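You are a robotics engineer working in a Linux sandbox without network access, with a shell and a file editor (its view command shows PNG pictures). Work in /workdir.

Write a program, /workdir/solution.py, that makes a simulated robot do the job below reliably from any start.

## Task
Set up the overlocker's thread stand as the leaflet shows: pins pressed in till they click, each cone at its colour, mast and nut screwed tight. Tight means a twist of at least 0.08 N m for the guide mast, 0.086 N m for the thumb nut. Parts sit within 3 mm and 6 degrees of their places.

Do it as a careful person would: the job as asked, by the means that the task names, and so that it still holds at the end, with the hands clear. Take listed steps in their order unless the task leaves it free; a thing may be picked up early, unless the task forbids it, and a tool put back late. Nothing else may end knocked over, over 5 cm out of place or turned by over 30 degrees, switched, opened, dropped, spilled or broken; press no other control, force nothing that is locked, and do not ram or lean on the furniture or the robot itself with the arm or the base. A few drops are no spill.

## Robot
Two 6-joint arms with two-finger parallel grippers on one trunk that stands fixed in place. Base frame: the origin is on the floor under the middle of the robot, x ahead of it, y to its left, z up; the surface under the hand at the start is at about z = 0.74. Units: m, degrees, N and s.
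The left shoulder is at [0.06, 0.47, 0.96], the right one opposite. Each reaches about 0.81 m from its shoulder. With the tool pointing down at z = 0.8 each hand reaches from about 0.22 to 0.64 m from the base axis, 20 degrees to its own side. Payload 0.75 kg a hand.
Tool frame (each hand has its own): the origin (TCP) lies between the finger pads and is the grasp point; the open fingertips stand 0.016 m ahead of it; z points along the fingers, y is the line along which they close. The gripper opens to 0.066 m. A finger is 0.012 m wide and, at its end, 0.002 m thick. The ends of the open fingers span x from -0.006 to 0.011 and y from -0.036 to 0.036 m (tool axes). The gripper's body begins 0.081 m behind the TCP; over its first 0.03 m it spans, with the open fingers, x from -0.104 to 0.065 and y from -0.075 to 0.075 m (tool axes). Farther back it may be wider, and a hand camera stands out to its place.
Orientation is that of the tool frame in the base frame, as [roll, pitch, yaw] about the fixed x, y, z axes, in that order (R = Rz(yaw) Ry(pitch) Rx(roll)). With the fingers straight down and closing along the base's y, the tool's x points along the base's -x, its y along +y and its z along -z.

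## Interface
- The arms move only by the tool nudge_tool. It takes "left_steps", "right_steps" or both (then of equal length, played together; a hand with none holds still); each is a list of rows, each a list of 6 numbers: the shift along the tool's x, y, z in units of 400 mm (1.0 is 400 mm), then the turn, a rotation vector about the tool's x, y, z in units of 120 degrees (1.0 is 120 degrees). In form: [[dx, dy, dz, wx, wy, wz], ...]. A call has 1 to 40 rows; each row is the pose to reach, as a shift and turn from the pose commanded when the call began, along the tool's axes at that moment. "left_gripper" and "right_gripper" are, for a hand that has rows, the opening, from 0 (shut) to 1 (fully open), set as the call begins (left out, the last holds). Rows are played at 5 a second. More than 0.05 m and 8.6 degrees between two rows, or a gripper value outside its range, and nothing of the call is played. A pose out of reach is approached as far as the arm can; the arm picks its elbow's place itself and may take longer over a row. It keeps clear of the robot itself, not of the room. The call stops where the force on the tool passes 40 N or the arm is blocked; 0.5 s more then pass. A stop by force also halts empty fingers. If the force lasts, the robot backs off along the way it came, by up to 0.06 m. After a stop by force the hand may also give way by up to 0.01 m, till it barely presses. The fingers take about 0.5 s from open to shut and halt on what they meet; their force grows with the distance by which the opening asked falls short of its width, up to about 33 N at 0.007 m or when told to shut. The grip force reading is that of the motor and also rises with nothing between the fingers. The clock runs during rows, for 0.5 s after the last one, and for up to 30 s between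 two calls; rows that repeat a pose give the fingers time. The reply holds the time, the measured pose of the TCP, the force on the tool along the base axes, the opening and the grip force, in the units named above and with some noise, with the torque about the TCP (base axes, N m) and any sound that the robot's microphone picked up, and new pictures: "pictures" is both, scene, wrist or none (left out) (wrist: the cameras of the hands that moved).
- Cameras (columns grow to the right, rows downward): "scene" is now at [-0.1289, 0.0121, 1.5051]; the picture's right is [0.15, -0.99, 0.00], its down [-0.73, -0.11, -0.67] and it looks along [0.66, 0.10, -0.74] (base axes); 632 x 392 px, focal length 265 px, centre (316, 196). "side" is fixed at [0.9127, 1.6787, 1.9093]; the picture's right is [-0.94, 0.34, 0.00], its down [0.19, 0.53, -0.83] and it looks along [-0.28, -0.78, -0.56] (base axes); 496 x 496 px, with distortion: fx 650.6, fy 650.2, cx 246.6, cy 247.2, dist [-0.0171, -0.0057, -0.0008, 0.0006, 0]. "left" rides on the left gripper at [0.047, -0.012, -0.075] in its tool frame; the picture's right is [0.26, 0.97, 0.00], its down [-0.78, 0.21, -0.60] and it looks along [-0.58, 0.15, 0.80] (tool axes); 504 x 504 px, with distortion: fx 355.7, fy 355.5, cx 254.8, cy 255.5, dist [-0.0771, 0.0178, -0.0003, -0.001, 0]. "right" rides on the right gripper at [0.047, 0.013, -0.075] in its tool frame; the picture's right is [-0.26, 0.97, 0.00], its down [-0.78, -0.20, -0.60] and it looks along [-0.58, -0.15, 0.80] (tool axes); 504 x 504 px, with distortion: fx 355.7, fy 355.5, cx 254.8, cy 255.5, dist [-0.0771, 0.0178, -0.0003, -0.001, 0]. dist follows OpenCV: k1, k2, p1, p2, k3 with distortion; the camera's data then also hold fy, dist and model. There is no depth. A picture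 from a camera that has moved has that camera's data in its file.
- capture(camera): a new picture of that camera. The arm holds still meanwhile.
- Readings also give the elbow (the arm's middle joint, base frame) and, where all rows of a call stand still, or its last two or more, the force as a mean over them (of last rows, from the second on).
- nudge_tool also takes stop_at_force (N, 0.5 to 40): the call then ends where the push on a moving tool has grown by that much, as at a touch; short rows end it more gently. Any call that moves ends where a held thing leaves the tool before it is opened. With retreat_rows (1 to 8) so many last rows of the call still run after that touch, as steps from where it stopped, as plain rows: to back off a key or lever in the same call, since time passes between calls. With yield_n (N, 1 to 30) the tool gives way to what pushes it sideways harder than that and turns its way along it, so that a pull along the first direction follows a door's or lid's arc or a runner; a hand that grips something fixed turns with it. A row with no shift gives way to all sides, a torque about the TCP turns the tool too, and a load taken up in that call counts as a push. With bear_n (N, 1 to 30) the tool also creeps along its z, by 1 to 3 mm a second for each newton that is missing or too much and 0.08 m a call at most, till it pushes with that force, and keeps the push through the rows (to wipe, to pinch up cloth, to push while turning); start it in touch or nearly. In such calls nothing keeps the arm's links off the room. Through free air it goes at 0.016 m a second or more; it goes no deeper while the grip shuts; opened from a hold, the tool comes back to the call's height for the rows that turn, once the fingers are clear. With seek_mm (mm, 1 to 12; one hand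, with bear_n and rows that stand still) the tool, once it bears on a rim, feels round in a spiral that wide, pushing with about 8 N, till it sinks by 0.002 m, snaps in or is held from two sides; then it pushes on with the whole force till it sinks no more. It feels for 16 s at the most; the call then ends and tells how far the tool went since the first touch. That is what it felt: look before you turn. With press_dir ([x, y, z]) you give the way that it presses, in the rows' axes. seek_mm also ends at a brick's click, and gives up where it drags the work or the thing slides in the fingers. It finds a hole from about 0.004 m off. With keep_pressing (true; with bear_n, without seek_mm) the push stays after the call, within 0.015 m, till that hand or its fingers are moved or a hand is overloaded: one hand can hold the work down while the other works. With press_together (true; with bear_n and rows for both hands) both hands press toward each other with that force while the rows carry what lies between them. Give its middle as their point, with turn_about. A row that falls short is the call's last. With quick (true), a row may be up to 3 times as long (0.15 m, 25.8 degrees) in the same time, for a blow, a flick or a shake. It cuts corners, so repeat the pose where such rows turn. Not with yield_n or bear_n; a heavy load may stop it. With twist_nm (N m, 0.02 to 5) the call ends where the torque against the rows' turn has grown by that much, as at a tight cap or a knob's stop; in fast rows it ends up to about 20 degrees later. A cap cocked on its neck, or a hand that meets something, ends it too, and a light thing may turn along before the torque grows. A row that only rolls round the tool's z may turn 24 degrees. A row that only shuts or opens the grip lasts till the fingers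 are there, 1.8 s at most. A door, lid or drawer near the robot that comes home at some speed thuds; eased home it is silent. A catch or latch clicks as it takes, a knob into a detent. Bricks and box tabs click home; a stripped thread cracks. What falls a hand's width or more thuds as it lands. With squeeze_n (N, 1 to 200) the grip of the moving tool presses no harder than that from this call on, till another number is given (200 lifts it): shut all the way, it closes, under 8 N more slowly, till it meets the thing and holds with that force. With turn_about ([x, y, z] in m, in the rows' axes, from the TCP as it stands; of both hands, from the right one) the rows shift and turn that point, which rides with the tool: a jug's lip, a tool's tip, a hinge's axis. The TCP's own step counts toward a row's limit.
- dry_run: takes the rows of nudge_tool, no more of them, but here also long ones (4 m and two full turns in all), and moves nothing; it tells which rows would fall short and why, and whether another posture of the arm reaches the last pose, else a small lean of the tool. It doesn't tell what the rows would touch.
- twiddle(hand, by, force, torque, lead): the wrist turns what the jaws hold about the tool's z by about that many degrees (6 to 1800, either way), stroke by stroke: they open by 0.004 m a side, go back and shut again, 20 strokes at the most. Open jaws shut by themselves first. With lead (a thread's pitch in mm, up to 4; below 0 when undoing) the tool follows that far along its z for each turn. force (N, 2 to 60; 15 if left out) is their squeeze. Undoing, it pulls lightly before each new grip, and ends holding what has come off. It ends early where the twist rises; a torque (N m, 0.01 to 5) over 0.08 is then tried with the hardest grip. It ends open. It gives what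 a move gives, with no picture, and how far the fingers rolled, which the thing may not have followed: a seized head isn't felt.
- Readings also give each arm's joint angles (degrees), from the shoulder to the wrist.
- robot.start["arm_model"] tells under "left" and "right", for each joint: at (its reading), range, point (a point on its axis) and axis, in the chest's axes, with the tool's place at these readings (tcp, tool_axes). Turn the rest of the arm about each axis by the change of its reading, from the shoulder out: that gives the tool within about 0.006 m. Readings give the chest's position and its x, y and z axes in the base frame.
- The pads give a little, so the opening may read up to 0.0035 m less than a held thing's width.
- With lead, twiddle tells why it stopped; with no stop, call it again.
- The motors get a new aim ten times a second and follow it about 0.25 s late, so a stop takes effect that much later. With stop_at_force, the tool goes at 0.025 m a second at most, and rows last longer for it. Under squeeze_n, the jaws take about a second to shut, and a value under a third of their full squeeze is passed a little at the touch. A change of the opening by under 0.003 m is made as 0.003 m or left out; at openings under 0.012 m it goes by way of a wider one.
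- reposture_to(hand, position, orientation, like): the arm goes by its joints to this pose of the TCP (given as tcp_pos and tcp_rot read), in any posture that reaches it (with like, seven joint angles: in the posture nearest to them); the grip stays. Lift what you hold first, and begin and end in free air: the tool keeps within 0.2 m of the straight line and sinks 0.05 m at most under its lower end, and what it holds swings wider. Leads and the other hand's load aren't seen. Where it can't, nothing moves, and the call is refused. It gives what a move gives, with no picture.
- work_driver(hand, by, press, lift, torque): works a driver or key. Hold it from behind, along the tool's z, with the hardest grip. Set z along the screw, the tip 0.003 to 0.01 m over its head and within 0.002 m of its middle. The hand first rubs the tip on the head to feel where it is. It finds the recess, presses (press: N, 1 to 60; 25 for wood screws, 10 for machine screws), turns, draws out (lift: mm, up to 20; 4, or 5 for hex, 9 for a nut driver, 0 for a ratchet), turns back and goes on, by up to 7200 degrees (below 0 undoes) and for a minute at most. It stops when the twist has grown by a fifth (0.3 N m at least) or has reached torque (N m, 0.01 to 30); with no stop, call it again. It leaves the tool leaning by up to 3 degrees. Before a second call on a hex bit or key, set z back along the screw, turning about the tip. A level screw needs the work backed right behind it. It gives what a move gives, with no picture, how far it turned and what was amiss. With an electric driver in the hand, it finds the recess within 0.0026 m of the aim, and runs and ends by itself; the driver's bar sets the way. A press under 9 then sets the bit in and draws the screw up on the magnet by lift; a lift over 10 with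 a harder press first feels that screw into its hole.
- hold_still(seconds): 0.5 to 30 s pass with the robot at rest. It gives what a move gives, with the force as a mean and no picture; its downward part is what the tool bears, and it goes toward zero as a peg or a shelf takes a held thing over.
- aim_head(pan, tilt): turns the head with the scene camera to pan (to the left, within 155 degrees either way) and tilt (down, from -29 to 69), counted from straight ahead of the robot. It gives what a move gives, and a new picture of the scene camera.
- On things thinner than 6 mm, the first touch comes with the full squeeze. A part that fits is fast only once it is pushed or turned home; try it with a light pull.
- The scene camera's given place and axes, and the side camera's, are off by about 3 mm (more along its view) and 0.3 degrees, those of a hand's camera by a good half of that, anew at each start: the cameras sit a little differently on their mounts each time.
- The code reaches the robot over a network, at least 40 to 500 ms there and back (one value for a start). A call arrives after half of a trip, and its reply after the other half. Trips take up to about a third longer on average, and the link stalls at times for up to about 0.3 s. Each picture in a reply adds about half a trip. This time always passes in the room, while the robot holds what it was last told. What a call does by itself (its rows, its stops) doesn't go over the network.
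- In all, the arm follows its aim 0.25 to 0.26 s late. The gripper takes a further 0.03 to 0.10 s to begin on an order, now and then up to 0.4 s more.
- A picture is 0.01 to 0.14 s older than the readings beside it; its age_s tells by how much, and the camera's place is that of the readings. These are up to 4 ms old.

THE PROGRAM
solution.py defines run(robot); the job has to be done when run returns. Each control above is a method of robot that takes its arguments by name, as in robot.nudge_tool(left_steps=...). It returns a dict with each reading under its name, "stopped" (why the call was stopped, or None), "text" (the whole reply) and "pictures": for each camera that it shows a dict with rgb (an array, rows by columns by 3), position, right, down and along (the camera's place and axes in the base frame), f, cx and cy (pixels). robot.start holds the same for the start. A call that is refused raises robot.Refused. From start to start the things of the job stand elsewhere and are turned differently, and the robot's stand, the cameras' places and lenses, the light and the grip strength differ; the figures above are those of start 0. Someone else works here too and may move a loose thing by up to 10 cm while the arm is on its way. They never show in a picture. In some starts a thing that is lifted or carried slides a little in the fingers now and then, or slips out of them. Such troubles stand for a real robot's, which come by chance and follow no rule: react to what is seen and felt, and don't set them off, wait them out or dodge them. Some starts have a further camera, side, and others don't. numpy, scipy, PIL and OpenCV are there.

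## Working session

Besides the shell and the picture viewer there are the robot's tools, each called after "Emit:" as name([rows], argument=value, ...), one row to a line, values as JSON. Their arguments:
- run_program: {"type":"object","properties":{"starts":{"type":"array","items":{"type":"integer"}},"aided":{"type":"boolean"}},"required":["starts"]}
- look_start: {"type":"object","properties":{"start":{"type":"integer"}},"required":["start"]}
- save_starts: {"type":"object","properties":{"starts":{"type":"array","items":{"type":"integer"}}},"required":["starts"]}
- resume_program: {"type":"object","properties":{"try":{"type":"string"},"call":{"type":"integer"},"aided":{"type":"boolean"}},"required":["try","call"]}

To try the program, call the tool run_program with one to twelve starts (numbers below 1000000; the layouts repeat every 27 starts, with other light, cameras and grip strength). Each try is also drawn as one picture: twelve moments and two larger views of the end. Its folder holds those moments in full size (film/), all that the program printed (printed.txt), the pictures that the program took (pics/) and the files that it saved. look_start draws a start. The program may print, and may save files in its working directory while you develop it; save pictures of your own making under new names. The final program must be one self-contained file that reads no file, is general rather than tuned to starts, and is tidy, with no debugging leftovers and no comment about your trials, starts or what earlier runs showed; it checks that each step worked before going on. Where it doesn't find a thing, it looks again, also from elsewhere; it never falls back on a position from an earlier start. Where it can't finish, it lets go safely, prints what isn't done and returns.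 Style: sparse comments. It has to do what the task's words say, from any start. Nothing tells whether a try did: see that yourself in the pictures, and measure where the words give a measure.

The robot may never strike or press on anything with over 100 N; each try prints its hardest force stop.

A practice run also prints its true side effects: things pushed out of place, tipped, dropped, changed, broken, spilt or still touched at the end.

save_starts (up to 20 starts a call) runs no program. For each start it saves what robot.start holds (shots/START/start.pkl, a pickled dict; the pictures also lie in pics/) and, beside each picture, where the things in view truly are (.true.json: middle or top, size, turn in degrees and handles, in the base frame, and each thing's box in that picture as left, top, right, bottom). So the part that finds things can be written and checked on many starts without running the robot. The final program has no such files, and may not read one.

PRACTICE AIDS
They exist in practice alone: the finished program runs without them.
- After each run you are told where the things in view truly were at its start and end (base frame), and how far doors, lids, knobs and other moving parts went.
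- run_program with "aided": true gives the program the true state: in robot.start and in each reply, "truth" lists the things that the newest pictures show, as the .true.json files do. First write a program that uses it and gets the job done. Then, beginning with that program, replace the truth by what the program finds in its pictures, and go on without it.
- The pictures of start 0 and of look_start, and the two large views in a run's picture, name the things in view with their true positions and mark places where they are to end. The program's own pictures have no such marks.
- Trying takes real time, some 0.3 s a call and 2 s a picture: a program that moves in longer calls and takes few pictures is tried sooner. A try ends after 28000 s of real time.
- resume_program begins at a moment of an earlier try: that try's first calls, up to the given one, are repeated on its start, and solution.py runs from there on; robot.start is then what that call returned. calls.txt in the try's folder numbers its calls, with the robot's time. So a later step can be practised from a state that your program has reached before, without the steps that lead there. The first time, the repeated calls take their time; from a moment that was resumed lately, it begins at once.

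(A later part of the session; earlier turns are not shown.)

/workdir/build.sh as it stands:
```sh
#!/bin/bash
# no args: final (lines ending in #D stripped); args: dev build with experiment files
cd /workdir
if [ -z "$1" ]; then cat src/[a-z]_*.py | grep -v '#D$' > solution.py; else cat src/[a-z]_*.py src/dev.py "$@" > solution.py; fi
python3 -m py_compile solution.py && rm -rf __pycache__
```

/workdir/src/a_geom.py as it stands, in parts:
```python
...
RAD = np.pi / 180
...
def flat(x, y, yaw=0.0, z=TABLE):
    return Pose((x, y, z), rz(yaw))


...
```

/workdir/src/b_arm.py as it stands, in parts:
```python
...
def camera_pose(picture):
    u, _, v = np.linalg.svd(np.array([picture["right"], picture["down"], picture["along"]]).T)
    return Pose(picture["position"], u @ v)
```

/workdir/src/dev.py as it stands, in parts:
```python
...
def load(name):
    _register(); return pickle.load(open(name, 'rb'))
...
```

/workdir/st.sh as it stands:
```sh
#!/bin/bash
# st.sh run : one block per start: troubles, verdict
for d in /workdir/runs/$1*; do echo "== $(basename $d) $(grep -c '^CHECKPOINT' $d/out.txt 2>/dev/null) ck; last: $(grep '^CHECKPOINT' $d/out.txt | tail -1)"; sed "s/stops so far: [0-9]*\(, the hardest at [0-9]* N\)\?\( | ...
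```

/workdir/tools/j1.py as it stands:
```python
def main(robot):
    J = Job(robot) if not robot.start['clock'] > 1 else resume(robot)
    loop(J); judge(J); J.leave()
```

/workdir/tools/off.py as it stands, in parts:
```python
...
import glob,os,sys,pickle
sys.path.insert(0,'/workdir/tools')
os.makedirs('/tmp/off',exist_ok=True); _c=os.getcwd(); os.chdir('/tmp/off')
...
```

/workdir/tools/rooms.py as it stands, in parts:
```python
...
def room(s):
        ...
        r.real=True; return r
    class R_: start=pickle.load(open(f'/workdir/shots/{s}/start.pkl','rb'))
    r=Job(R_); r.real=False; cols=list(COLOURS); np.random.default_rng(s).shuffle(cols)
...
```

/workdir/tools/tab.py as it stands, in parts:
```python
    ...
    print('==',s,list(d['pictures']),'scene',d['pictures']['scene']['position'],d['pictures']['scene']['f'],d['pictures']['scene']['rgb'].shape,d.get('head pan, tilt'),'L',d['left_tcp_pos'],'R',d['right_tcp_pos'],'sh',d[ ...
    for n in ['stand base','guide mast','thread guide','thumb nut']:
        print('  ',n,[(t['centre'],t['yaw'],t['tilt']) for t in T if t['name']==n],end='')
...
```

```bash
cd /workdir; grep -h -A30 "STEP screw the nut" runs/056_start66/out.txt | grep -v "creep\|kept" | cut -c1-260 | head -24
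```

```text
STEP screw the nut tight
  stroke 150 [ 0.59 -1.33 22.19] 0.0285 0.07 150 [ 0.17  0.17 -2.31] 0
    HEARD 1028 stopped in row 6 (left hand): the torque grew by the amount asked; the commanded pose is now the measured one
  stroke 150 [ 0.35 -0.03 -2.87] 0.0285 -0.18 -101 [-0.2   0.2  -3.12] 1
     T:-0.1,-0.7,z0.0,tilt0/0.0 [('uide', -67.0, 0), ('mast', -145.0, 0), (' nut', 94.0, 0)]
    HEARD 1033 stopped in row 3 (left hand): the torque grew by the amount asked; the commanded pose is now the measured one
  stroke 24 [ 0.05  0.67 -3.32] 0.0293 -0.18 -21 [ 0.11  0.42 -3.03] 2
     T:-0.1,-0.7,z0.0,tilt0/0.0 [('uide', -66.0, 0), ('mast', -145.0, 0), (' nut', 95.0, 0)]
CHECKPOINT nutT 1037 2884.3
STEP check the stand
  askew 99 0.96 -1.5 [0.76 0.58 0.4 ] T:0.5,-0.2,z-0.3,tilt0/0.5 yaw-1
CHECKPOINT check 1039 2888.2
DONE 2888.2
JUDGE h1,0,0/0 h-1,1,0/0 h1,1,0/0 h0,1,0/0 m1,-0,0/0 c-1,1,-0/0 c0,1,-0/0 c0,-1,-0/0 c-1,1,-0/0 p0,0,0/0 p1,0,0/0 p0,-0,0/0 p0,1,0/0 g-0,1,-0/0y-1 n1,-0,-0/0
```

View /workdir/runs/056_start62/film.png

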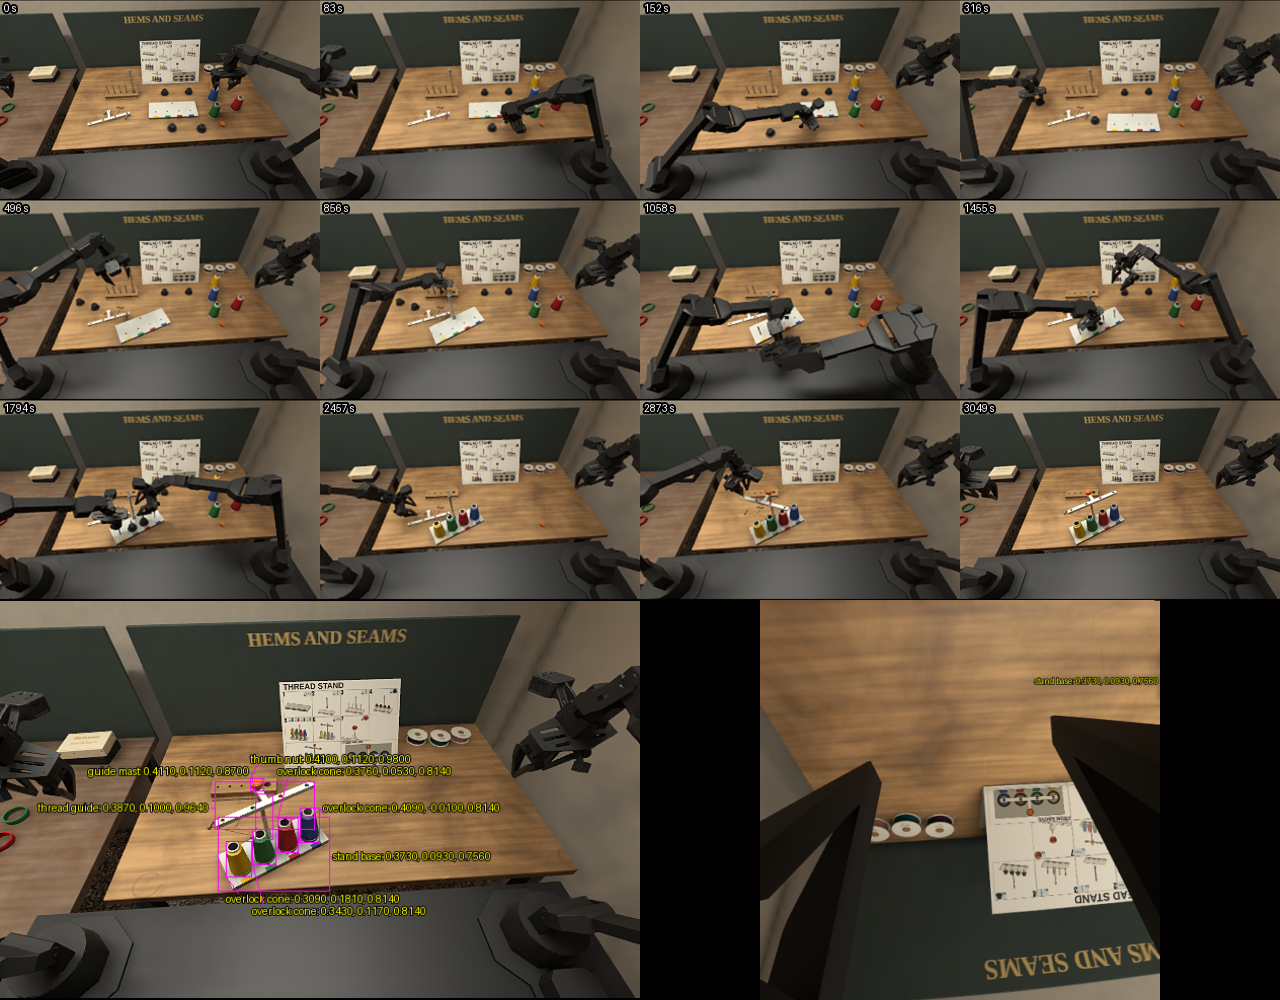

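```bash
cd /workdir && cat tools/tab.py | head -20; cat > /tmp/lab.py <<'E'
import sys; sys.path.insert(0,'/workdir/tools')
from off import *
tiles=[]
for s in range(40):
    st=pickle.load(open(f'/workdir/shots/{s}/start.pkl','rb')); pic=st['pictures']['scene']
    import json
    T=json.load(open(glob.glob(f'/workdir/shots/{s}/pics/*scene.true.json')[0]))
    T=T if isinstance(T,list) else T.get('things',T)
    b=[t for t in T if t['name']=='stand base']
    if not b: print(s,'no base'); continue
    b=b[0]; B=flat(*b['centre'][:2],b['yaw']*RAD); C=camera_pose(pic)
    gx,gy=np.meshgrid(np.arange(-.16,.16,.001),np.arange(.0,-.075,-.001))
    c=(B(np.dstack([gx,gy,gx*0+.018]))-C.p)@C.R; u=(c[...,:2]/c[...,2:]*[pic['f'],pic.get('fy',pic['f'])]+[pic['cx'],pic['cy']]).astype(np.float32)
    im=cv2.remap(pic['rgb'][:,:,::-1].copy(),u,None,cv2.INTER_CUBIC); cv2.putText(im,str(s),(2,14),0,.5,(255,0,255),1); tiles.append(im)
while len(tiles)%4: tiles.append(tiles[0]*0)
cv2.imwrite('/workdir/v/labels_all.png',np.vstack([np.hstack(tiles[i:i+4]) for i in range(0,len(tiles),4)]))
E
python3 /tmp/lab.py
```

```text
import json,glob,pickle,numpy as np
def truth(s):
    T={}
    for f in glob.glob(f'/workdir/shots/{s}/pics/*.true.json'):
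        for t in json.load(open(f))['things']:
            T[(t['name'],tuple(t['centre']))]=t
    return sorted(T.values(),key=lambda t:(t['name'],t['centre'][1]))
if __name__=='__main__':
  for s in range(40):
    d=pickle.load(open(f'shots/{s}/start.pkl','rb'))
    T=truth(s)
    print('==',s,list(d['pictures']),'scene',d['pictures']['scene']['position'],d['pictures']['scene']['f'],d['pictures']['scene']['rgb'].shape,d.get('head pan, tilt'),'L',d['left_tcp_pos'],'R',d['right_tcp_pos'],'sh',d['arm_model']['left']['point'][1],d['chest position'])
    for n in ['stand base','guide mast','thread guide','thumb nut']:
        print('  ',n,[(t['centre'],t['yaw'],t['tilt']) for t in T if t['name']==n],end='')
    print()
    for n in ['spool pin','cone holder','overlock cone']:
        print('  ',n,[t['centre'][:2] for t in T if t['name']==n])
```

View /workdir/v/labels_all.png

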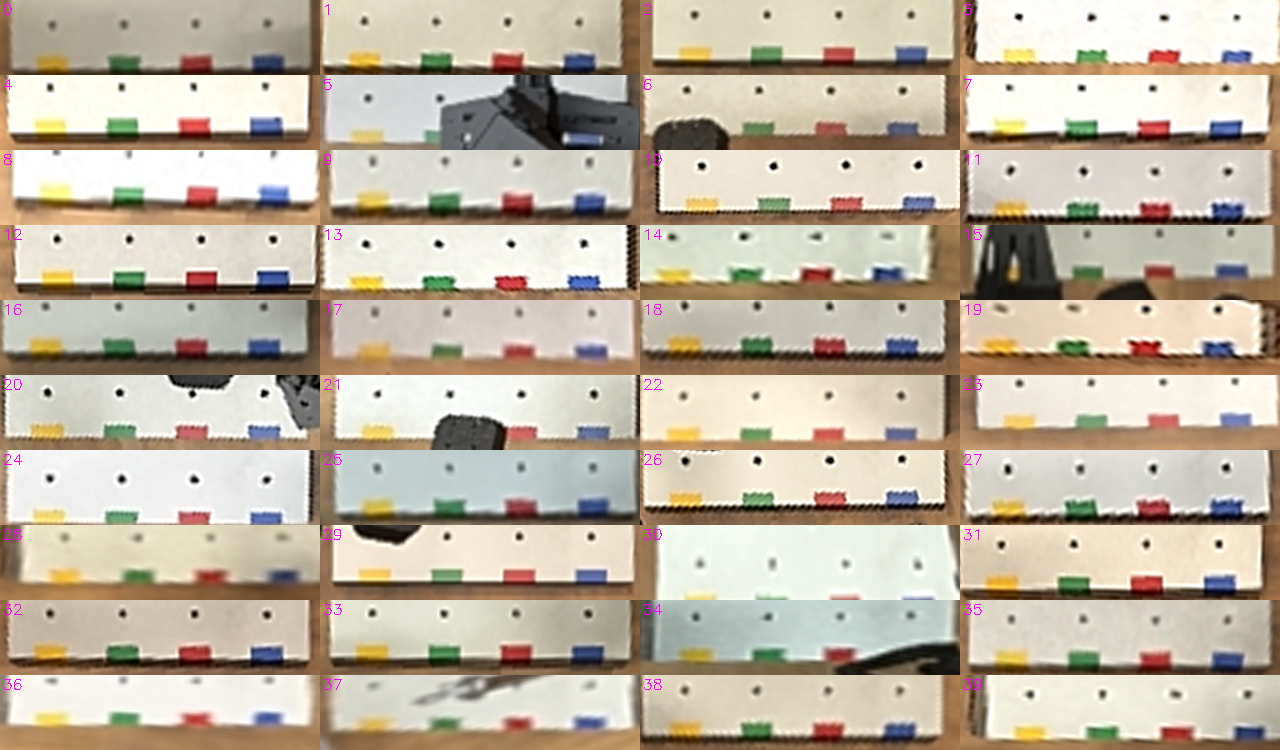

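```bash
cd /workdir
cp -r src bak/src_058; rm -rf runs/0[0-4]*/pics runs/05[0-5]*/pics; ./build.sh tools/j1.py; (while true; do free -m | awk '/Mem/{print $3}'; sleep 5; done > /tmp/memlog.txt 2>/dev/null &) ; echo ok
```

```text
ok
```

Emit:
run_program(starts=[58,68,69,70,72,74,75,76], aided=true)

```text
start 58: the program ran to its end; ended at 2147 s after 914 calls; force stops 0; side effects: none; picture: runs/058_start58/film.png
truly, at the start (base frame, m): stand base middle [0.461, 0.079, 0.756], turned -92.0 degrees; cone holder middle [0.261, 0.267, 0.757], turned -80.0 degrees; overlock cone middle [0.492, -0.275, 0.792], turned 64.0 degrees; cone holder middle [0.592, 0.192, 0.757], turned -89.0 degrees; overlock cone middle [0.313, -0.109, 0.792], turned -146.0 degrees; cone holder middle [0.24, 0.174, 0.757], turned 133.0 degrees; overlock cone middle [0.374, -0.347, 0.792], turned 134.0 degrees; cone holder middle [0.316, 0.005, 0.757], turned 166.0 degrees; overlock cone middle [0.425, -0.133, 0.792], turned -61.0 degrees; thread guide middle [0.381, 0.402, 0.758], turned -88.0 degrees; spool pin middle [0.529, 0.451, 0.791], turned -97.0 degrees; spool pin middle [0.525, 0.412, 0.791], turned -97.0 degrees; spool pin middle [0.52, 0.372, 0.791], turned -97.0 degrees; spool pin middle [0.515, 0.332, 0.791], turned -97.0 degrees; guide mast middle [0.51, 0.285, 0.858], turned -97.0 degrees; thumb nut middle [0.365, -0.217, 0.75], turned 124.0 degrees
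truly, at the end (base frame, m): stand base middle [0.352, 0.092, 0.756], turned -78.0 degrees; overlock cone middle [0.313, 0.194, 0.814], turned -2.0 degrees; overlock cone middle [0.328, 0.122, 0.814], turned -175.0 degrees; cone holder middle [0.312, 0.193, 0.775], turned 44.0 degrees; overlock cone middle [0.344, 0.054, 0.814], turned 103.0 degrees; overlock cone middle [0.36, -0.016, 0.814], turned -45.0 degrees; thread guide middle [0.366, 0.095, 0.964], turned -78.0 degrees; guide mast middle [0.393, 0.101, 0.87], turned -127.0 degrees; thumb nut middle [0.393, 0.101, 0.98], turned 46.0 degrees; guide rest middle [0.374, 0.402, 0.746], turned -88.0 degrees

start 68: the program ran to its end; ended at 2428 s after 1013 calls; force stops 0; side effects: none; picture: runs/058_start68/film.png
truly, at the start (base frame, m): stand base middle [0.502, 0.005, 0.756], turned -84.0 degrees; cone holder middle [0.325, 0.184, 0.757], turned 54.0 degrees; overlock cone middle [0.609, -0.455, 0.792], turned -59.0 degrees; cone holder middle [0.342, 0.336, 0.757], turned 156.0 degrees; overlock cone middle [0.36, -0.205, 0.792], turned -10.0 degrees; cone holder middle [0.326, 0.002, 0.757], turned 142.0 degrees; overlock cone middle [0.465, -0.364, 0.792], turned -58.0 degrees; cone holder middle [0.362, -0.115, 0.757], turned -171.0 degrees; overlock cone middle [0.632, -0.241, 0.792], turned -17.0 degrees; thread guide middle [0.466, 0.356, 0.758], turned -92.0 degrees; spool pin middle [0.592, 0.376, 0.791], turned -68.0 degrees; spool pin middle [0.607, 0.339, 0.791], turned -68.0 degrees; spool pin middle [0.622, 0.302, 0.791], turned -68.0 degrees; spool pin middle [0.638, 0.265, 0.791], turned -68.0 degrees; guide mast middle [0.656, 0.221, 0.858], turned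 -68.0 degrees; thumb nut middle [0.288, -0.186, 0.75], turned -70.0 degrees
truly, at the end (base frame, m): stand base middle [0.368, 0.063, 0.756], turned -54.0 degrees; cone holder middle [0.334, 0.082, 0.775], turned 158.0 degrees; overlock cone middle [0.292, 0.142, 0.814], turned 43.0 degrees; cone holder middle [0.291, 0.141, 0.775], turned 152.0 degrees; overlock cone middle [0.334, 0.083, 0.814], turned 104.0 degrees; cone holder middle [0.375, 0.025, 0.775], turned -169.0 degrees; overlock cone middle [0.376, 0.024, 0.814], turned -102.0 degrees; overlock cone middle [0.417, -0.034, 0.814], turned 22.0 degrees; thread guide middle [0.38, 0.073, 0.964], turned -56.0 degrees; guide mast middle [0.402, 0.088, 0.87], turned -109.0 degrees; thumb nut middle [0.402, 0.088, 0.98], turned 73.0 degrees; guide rest middle [0.459, 0.356, 0.746], turned -92.0 degrees

start 69: the program ran to its end; ended at 2395 s after 1065 calls; force stops 0; side effects: none; picture: runs/058_start69/film.png
truly, at the start (base frame, m): stand base middle [0.444, -0.056, 0.756], turned -2.0 degrees; cone holder middle [0.48, 0.072, 0.757], turned -180.0 degrees; overlock cone middle [0.435, -0.489, 0.792], turned -122.0 degrees; cone holder middle [0.549, -0.177, 0.757], turned -172.0 degrees; overlock cone middle [0.224, -0.149, 0.792], turned 150.0 degrees; cone holder middle [0.27, 0.093, 0.757], turned -87.0 degrees; overlock cone middle [0.321, -0.306, 0.792], turned 101.0 degrees; cone holder middle [0.213, 0.003, 0.757], turned -156.0 degrees; overlock cone middle [0.367, -0.202, 0.792], turned 18.0 degrees; thread guide middle [0.228, 0.274, 0.75], turned 111.0 degrees; spool pin middle [0.454, 0.318, 0.791], turned -86.0 degrees; spool pin middle [0.457,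 0.278, 0.791], turned -86.0 degrees; spool pin middle [0.459, 0.238, 0.791], turned -86.0 degrees; spool pin middle [0.462, 0.198, 0.791], turned -86.0 degrees; guide mast middle [0.465, 0.15, 0.858], turned -86.0 degrees; thumb nut middle [0.229, -0.31, 0.75], turned -97.0 degrees
truly, at the end (base frame, m): stand base middle [0.348, 0.0, 0.756], turned 17.0 degrees; cone holder middle [0.25, -0.048, 0.775], turned 103.0 degrees; overlock cone middle [0.249, -0.047, 0.814], turned -81.0 degrees; cone holder middle [0.318, -0.026, 0.775], turned -79.0 degrees; overlock cone middle [0.318, -0.026, 0.814], turned -1.0 degrees; cone holder middle [0.386, -0.004, 0.775], turned -33.0 degrees; overlock cone middle [0.387, -0.003, 0.814], turned 46.0 degrees; cone holder middle [0.455, 0.017, 0.775], turned -5.0 degrees; overlock cone middle [0.456, 0.017, 0.814], turned -13.0 degrees; thread guide middle [0.341, 0.015, 0.964], turned 15.0 degrees; guide mast middle [0.335, 0.04, 0.87], turned -106.0 degrees; thumb nut middle [0.335, 0.04, 0.98], turned 172.0 degrees; guide rest middle [0.33, 0.237, 0.746], turned -90.0 degrees

start 70: the program ran to its end; ended at 2785 s after 1151 calls; force stops 0; side effects: none; picture: runs/058_start70/film.png
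truly, at the start (base frame, m): stand base middle [0.427, 0.038, 0.756], turned -96.0 degrees; cone holder middle [0.593, 0.111, 0.757], turned -45.0 degrees; overlock cone middle [0.597, -0.191, 0.792], turned -49.0 degrees; cone holder middle [0.275, -0.005, 0.757], turned -39.0 degrees; overlock cone middle [0.309, -0.191, 0.792], turned -124.0 degrees; cone holder middle [0.564, 0.006, 0.757], turned 163.0 degrees; overlock cone middle [0.434, -0.395, 0.792], turned 122.0 degrees; cone holder middle [0.304, -0.292, 0.757], turned 106.0 degrees; overlock cone middle [0.442, -0.186, 0.792], turned 84.0 degrees; thread guide middle [0.347, 0.4, 0.752], turned -118.0 degrees; spool pin middle [0.537, 0.41, 0.791], turned -78.0 degrees; spool pin middle [0.546, 0.371, 0.791], turned -78.0 degrees; spool pin middle [0.554, 0.332, 0.791], turned -78.0 degrees; spool pin middle [0.562, 0.293, 0.791], turned -78.0 degrees; guide mast middle [0.572, 0.246, 0.858], turned -78.0 degrees; thumb nut middle [0.431, -0.312, 0.75], turned -133.0 degrees
truly, at the end (base frame, m): stand base middle [0.373, 0.128, 0.756], turned -79.0 degrees; cone holder middle [0.377, 0.02, 0.775], turned 9.0 degrees; overlock cone middle [0.337, 0.231, 0.814], turned 14.0 degrees; overlock cone middle [0.35, 0.161, 0.814], turned -23.0 degrees; cone holder middle [0.337, 0.231, 0.775], turned 13.0 degrees; overlock cone middle [0.365, 0.091, 0.814], turned -64.0 degrees; overlock cone middle [0.378, 0.02, 0.814], turned 126.0 degrees; thread guide middle [0.388, 0.132, 0.964], turned -81.0 degrees; guide mast middle [0.414, 0.136, 0.87], turned -97.0 degrees; thumb nut middle [0.414, 0.136, 0.98], turned -34.0 degrees; guide rest middle [0.387, 0.396, 0.746], turned -97.0 degrees

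start 72: the program ran to its end; ended at 2239 s after 957 calls; force stops 0; side effects: none; picture: runs/058_start72/film.png
truly, at the start (base frame, m): stand base middle [0.407, 0.101, 0.756], turned -93.0 degrees; cone holder middle [0.253, 0.05, 0.757], turned 100.0 degrees; overlock cone middle [0.488, -0.241, 0.792], turned -13.0 degrees; cone holder middle [0.608, 0.15, 0.757], turned -109.0 degrees; overlock cone middle [0.348, -0.119, 0.792], turned -82.0 degrees; cone holder middle [0.27, 0.189, 0.757], turned -139.0 degrees; overlock cone middle [0.35, -0.242, 0.792], turned -61.0 degrees; cone holder middle [0.467, -0.135, 0.757], turned 111.0 degrees; overlock cone middle [0.612, -0.16, 0.792], turned -12.0 degrees; thread guide middle [0.375, 0.423, 0.758], turned -86.0 degrees; spool pin middle [0.483, 0.502, 0.791], turned -83.0 degrees; spool pin middle [0.488, 0.462, 0.791], turned -83.0 degrees; spool pin middle [0.493, 0.422, 0.791], turned -83.0 degrees; spool pin middle [0.498, 0.382, 0.791], turned -83.0 degrees; guide mast middle [0.504, 0.335, 0.858], turned -83.0 degrees; thumb nut middle [0.269, -0.218, 0.75], turned 135.0 degrees
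truly, at the end (base frame, m): stand base middle [0.37, 0.117, 0.756], turned -84.0 degrees; overlock cone middle [0.343, 0.222, 0.814], turned 47.0 degrees; cone holder middle [0.342, 0.222, 0.775], turned 118.0 degrees; overlock cone middle [0.35, 0.149, 0.814], turned -92.0 degrees; overlock cone middle [0.358, 0.08, 0.814], turned 167.0 degrees; cone holder middle [0.365, 0.008, 0.775], turned -164.0 degrees; overlock cone middle [0.365, 0.008, 0.814], turned 16.0 degrees; thread guide middle [0.385, 0.12, 0.964], turned -89.0 degrees; guide mast middle [0.411, 0.121, 0.87], turned -95.0 degrees; thumb nut middle [0.411, 0.121, 0.98], turned -10.0 degrees; guide rest middle [0.368, 0.422, 0.746], turned -86.0 degrees; pin block middle [0.494, 0.414, 0.754], turned -83.0 degrees

start 74: the program ran to its end; ended at 2368 s after 1032 calls; force stops 0; side effects: none; picture: runs/058_start74/film.png
truly, at the start (base frame, m): stand base middle [0.441, 0.149, 0.756], turned 170.0 degrees; cone holder middle [0.378, -0.043, 0.757], turned 78.0 degrees; overlock cone middle [0.467, -0.247, 0.792], turned -65.0 degrees; cone holder middle [0.274, -0.027, 0.757], turned 142.0 degrees; overlock cone middle [0.451, -0.143, 0.792], turned -101.0 degrees; cone holder middle [0.562, -0.024, 0.757], turned 16.0 degrees; overlock cone middle [0.356, -0.264, 0.792], turned 129.0 degrees; cone holder middle [0.371, -0.136, 0.757], turned -177.0 degrees; overlock cone middle [0.572, -0.133, 0.792], turned 16.0 degrees; thread guide middle [0.316, 0.492, 0.748], turned 45.0 degrees; spool pin middle [0.616, 0.477, 0.791], turned -114.0 degrees; spool pin middle [0.6, 0.441, 0.791], turned -114.0 degrees; spool pin middle [0.583, 0.404, 0.791], turned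 -114.0 degrees; spool pin middle [0.567, 0.368, 0.791], turned -114.0 degrees; guide mast middle [0.547, 0.324, 0.858], turned -114.0 degrees; thumb nut middle [0.295, -0.106, 0.75], turned -125.0 degrees
truly, at the end (base frame, m): stand base middle [0.422, 0.17, 0.756], turned 165.0 degrees; overlock cone middle [0.53, 0.158, 0.814], turned -9.0 degrees; overlock cone middle [0.46, 0.177, 0.814], turned -168.0 degrees; cone holder middle [0.53, 0.157, 0.775], turned 157.0 degrees; overlock cone middle [0.392, 0.195, 0.814], turned -150.0 degrees; overlock cone middle [0.322, 0.212, 0.814], turned 79.0 degrees; thread guide middle [0.418, 0.154, 0.964], turned 164.0 degrees; guide mast middle [0.411, 0.129, 0.87], turned -141.0 degrees; thumb nut middle [0.411, 0.129, 0.98], turned -121.0 degrees; guide rest middle [0.394, 0.463, 0.746], turned -80.0 degrees

start 75: the program ran to its end; ended at 2149 s after 943 calls; force stops 0; side effects: none; picture: runs/058_start75/film.png
truly, at the start (base frame, m): stand base middle [0.428, -0.06, 0.756], turned -90.0 degrees; cone holder middle [0.293, -0.035, 0.757], turned 84.0 degrees; overlock cone middle [0.499, -0.456, 0.792], turned -91.0 degrees; cone holder middle [0.548, 0.053, 0.757], turned 38.0 degrees; overlock cone middle [0.351, -0.265, 0.792], turned 150.0 degrees; cone holder middle [0.55, -0.073, 0.757], turned -105.0 degrees; overlock cone middle [0.478, -0.352, 0.792], turned 136.0 degrees; cone holder middle [0.595, -0.185, 0.757], turned -161.0 degrees; overlock cone middle [0.634, -0.363, 0.792], turned 103.0 degrees; thread guide middle [0.329, 0.298, 0.756], turned -51.0 degrees; spool pin middle [0.504, 0.329, 0.791], turned -66.0 degrees; spool pin middle [0.52, 0.292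, 0.791], turned -66.0 degrees; spool pin middle [0.536, 0.256, 0.791], turned -66.0 degrees; spool pin middle [0.553, 0.219, 0.791], turned -66.0 degrees; guide mast middle [0.572, 0.175, 0.858], turned -66.0 degrees; thumb nut middle [0.243, -0.261, 0.75], turned 12.0 degrees
truly, at the end (base frame, m): stand base middle [0.292, -0.051, 0.756], turned -89.0 degrees; overlock cone middle [0.275, 0.057, 0.814], turned -39.0 degrees; overlock cone middle [0.277, -0.015, 0.814], turned -107.0 degrees; overlock cone middle [0.278, -0.087, 0.814], turned -152.0 degrees; overlock cone middle [0.279, -0.158, 0.814], turned 160.0 degrees; thread guide middle [0.308, -0.051, 0.964], turned -90.0 degrees; guide mast middle [0.334, -0.051, 0.87], turned -93.0 degrees; thumb nut middle [0.334, -0.051, 0.98], turned -119.0 degrees; guide rest middle [0.379, 0.255, 0.746], turned -90.0 degrees

start 76: the program ran to its end; ended at 1405 s after 474 calls; force stops 0; side effects: none; picture: runs/058_start76/film.png
truly, at the start (base frame, m): stand base middle [0.365, 0.005, 0.756], turned -88.0 degrees; cone holder middle [0.556, 0.221, 0.757], turned -99.0 degrees; overlock cone middle [0.494, -0.342, 0.792], turned -118.0 degrees; cone holder middle [0.563, -0.005, 0.757], turned -84.0 degrees; overlock cone middle [0.377, -0.247, 0.792], turned 140.0 degrees; cone holder middle [0.55, 0.112, 0.757], turned 162.0 degrees; overlock cone middle [0.364, -0.383, 0.792], turned 111.0 degrees; cone holder middle [0.244, -0.283, 0.757], turned 168.0 degrees; overlock cone middle [0.475, -0.212, 0.792], turned 20.0 degrees; thread guide middle [0.289, 0.314, 0.754], turned 79.0 degrees; spool pin middle [0.45, 0.428, 0.791], turned -90.0 degrees; spool pin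 middle [0.45, 0.388, 0.791], turned -90.0 degrees; spool pin middle [0.45, 0.348, 0.791], turned -90.0 degrees; spool pin middle [0.45, 0.308, 0.791], turned -90.0 degrees; guide mast middle [0.45, 0.26, 0.858], turned -90.0 degrees; thumb nut middle [0.224, -0.192, 0.75], turned 148.0 degrees
truly, at the end (base frame, m): stand base middle [0.264, -0.031, 0.756], turned -111.0 degrees; cone holder middle [0.556, 0.221, 0.757], turned -99.0 degrees; overlock cone middle [0.494, -0.342, 0.792], turned -118.0 degrees; cone holder middle [0.563, -0.005, 0.757], turned -84.0 degrees; overlock cone middle [0.377, -0.247, 0.792], turned 140.0 degrees; cone holder middle [0.55, 0.112, 0.757], turned 162.0 degrees; overlock cone middle [0.364, -0.383, 0.792], turned 111.0 degrees; cone holder middle [0.244, -0.283, 0.757], turned 168.0 degrees; overlock cone middle [0.475, -0.212, 0.792], turned 20.0 degrees; thread guide middle [0.289, 0.314, 0.754], turned 79.0 degrees; spool pin middle [0.287, 0.077, 0.789], turned -142.0 degrees; spool pin middle [0.211, -0.126, 0.79], turned -150.0 degrees; spool pin middle [0.262, 0.008, 0.789], turned 128.0 degrees; spool pin middle [0.321, -0.21, 0.744], turned 36.0 degrees; guide mast middle [0.304, -0.046, 0.87], turned -6.0 degrees; thumb nut middle [0.592, -0.502, 0.75], turned -20.0 degrees
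```

```bash
cd /workdir && pkill -f "free -m" ; pkill -f "sleep 5"; sort -n /tmp/memlog.txt | tail -1; ./st.sh 058 210 24
```

```text
2494
== 058_start58 21 ck; last: CHECKPOINT check 907 2140.5
DONE 2140.5
JUDGE h0,1,0/0 h-1,-1,0/0 h1,-2,0/0 h1,-0,0/0 m-0,-0,0/0 c0,-1,-0/0 c2,-1,-0/0 c-0,0,-0/0 c-1,1,-0/0 p0,-1,0/0 p0,0,0/0 p0,0,0/0 p1,-1,0/0 g-0,-1,-0/0y0 n-0,-0,-0/0
== 058_start68 22 ck; last: CHECKPOINT check 1006 2421.1
TROUBLE bring the base into reach : the holder is not where it was @ shift_base/set_aside/pick/grasp 47
DONE 2421.1
JUDGE h1,-0,0/0 h-0,-0,0/0 h-1,-1,0/0 h-0,-1,0/0 m-0,0,0/0 c-1,1,-0/0 c-0,0,-0/0 c0,-0,-0/0 c-1,-1,-0/0 p-0,0,0/0 p-0,-1,0/0 p-0,-0,1/0 p-1,0,0/0 g-1,1,-0/0y-2 n-0,0,-0/0
== 058_start69 23 ck; last: CHECKPOINT check 1058 2388.7
TROUBLE put holder 3 of 4 in its place : the holder is not where it was @ mount/fetch/pick/grasp 460
    HEARD 750 stopped in row 7 (left hand): the held thing left the tool
TROUBLE put guide 1 of 1 in its place : the guide has slipped out of the fingers @ mount/thread/bring/move/follow/play/<genexpr>/send 751
DONE 2388.7
JUDGE h0,-1,0/0 h-0,-0,0/0 h-1,1,0/0 h-1,1,0/0 m-1,0,0/0 c-0,-0,-0/0 c-0,-0,-0/0 c0,2,-0/0 c0,1,-0/0 p-0,-0,0/0 p-0,-0,0/0 p-0,2,0/0 p0,1,0/0 g-2,1,-0/0y-2 n-1,0,-0/0
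== 058_start70 23 ck; last: CHECKPOINT check 1146 2779.4
TROUBLE put cone 1 of 4 in its place : the yellow cone is not where it was @ mount/fetch/pick/grasp 523
TROUBLE set the guide straight : the guide stays askew @ square 1078
DONE 2779.4
JUDGE h-1,-1,0/0 h-1,-1,0/0 h0,0,0/0 h-1,0,0/0 m-0,-0,0/0 c0,0,-0/0 c-1,-0,-0/0 c-1,1,-0/0 c-1,0,-0/0 p-0,-0,0/0 p-0,-1,0/0 p-1,-0,0/0 p-0,0,0/0 g-1,0,-0/0y-2 n-0,-0,-0/0
== 058_start72 21 ck; last: CHECKPOINT check 950 2231.5
DONE 2231.5
JUDGE h1,-0,0/0 h1,-1,0/0 h0,-1,0/0 h-0,-0,0/0 m0,-1,0/0 c1,0,-0/0 c2,-1,-0/0 c-0,0,-0/0 c-0,-0,-0/0 p1,-1,0/0 p0,-1,0/0 p-0,-0,0/0 p0,-0,0/0 g-1,0,-0/0y-5 n0,-1,-0/0
== 058_start74 23 ck; last: CHECKPOINT check 1027 2364.4
    HEARD 649 stopped in row 6 (left hand): the held thing left the tool
TROUBLE put cone 3 of 4 in its place : the green cone has slipped out of the fingers @ mount/thread/bring/move/follow/play/<genexpr>/send 650
TROUBLE put nut 1 of 1 in its place : the nut is not where it was @ mount/fetch/pick/grasp 836
DONE 2364.4
JUDGE h1,0,0/0 h0,-0,0/0 h0,1,0/0 h-1,1,0/0 m0,0,0/0 c1,-0,-0/0 c1,-1,-0/0 c-1,-0,-0/0 c-1,1,-0/0 p0,1,0/0 p1,1,1/0 p0,1,0/0 p-0,0,0/0 g-0,1,-0/0y-1 n0,0,-0/0
== 058_start75 23 ck; last: CHECKPOINT check 938 2143.4
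TROUBLE put pin 3 of 4 in its place : the pin has jammed @ mount 278
    HEARD 281 stopped in row 3 (left hand): the held thing left the tool
TROUBLE put pin 3 of 4 in its place : the pin has slipped out of the fingers @ recover/bring/move/follow/play/<genexpr>/send 282
    HEARD 416 stopped in row 6 (left hand): the held thing left the tool
TROUBLE put holder 2 of 4 in its place : the holder has slipped out of the fingers @ mount/fetch/pick/line/follow/play/<genexpr>/send 417
DONE 2143.4
JUDGE h-0,1,0/0 h1,1,0/0 h1,1,0/0 h1,0,0/0 m1,-0,0/0 c-0,1,-0/0 c-0,2,-0/0 c-0,1,-0/0 c-1,1,-0/0 p1,0,0/0 p1,0,0/0 p1,1,0/0 p1,1,0/0 g0,1,-0/0y-1 n1,-0,-0/0
== 058_start76 12 ck; last: CHECKPOINT rec469 469 1387.9
    HEARD 180 heard: thud | stopped in row 2 (left hand): the held thing left the tool
TROUBLE put pin 1 of 4 in its place : the pin has slipped out of the fingers @ mount/thread/enter/creep/shift/send 181
TROUBLE put pin 4 of 4 in its place : no pin can be taken to its place @ mount/fetch 354
TROUBLE put pin 4 of 4 in its place : a pin is not to be seen @ mount/fetch 384
TROUBLE put pin 4 of 4 in its place : a pin is not to be seen @ mount/fetch 412
TROUBLE put pin 4 of 4 in its place : no pin can be taken to its place @ mount/fetch 440
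TROUBLE put pin 4 of 4 in its place : a pin is not to be seen @ mount/fetch 469
GIVEUP
JUDGE h-232,198,-18/0 h-23,286,-18/0 h-128,232,-18/0 h134,88,-18/0 m-0,1,0/0 c100,342,-22/0 c53,199,-22/0 c185,236,-22/0 c-15,278,-22/0 p-1,-1,0/2 p-0,1,1/0 p0,0,0/0 p39,133,-45/90 g-331,-115,-210/8y-170 n322,4
```

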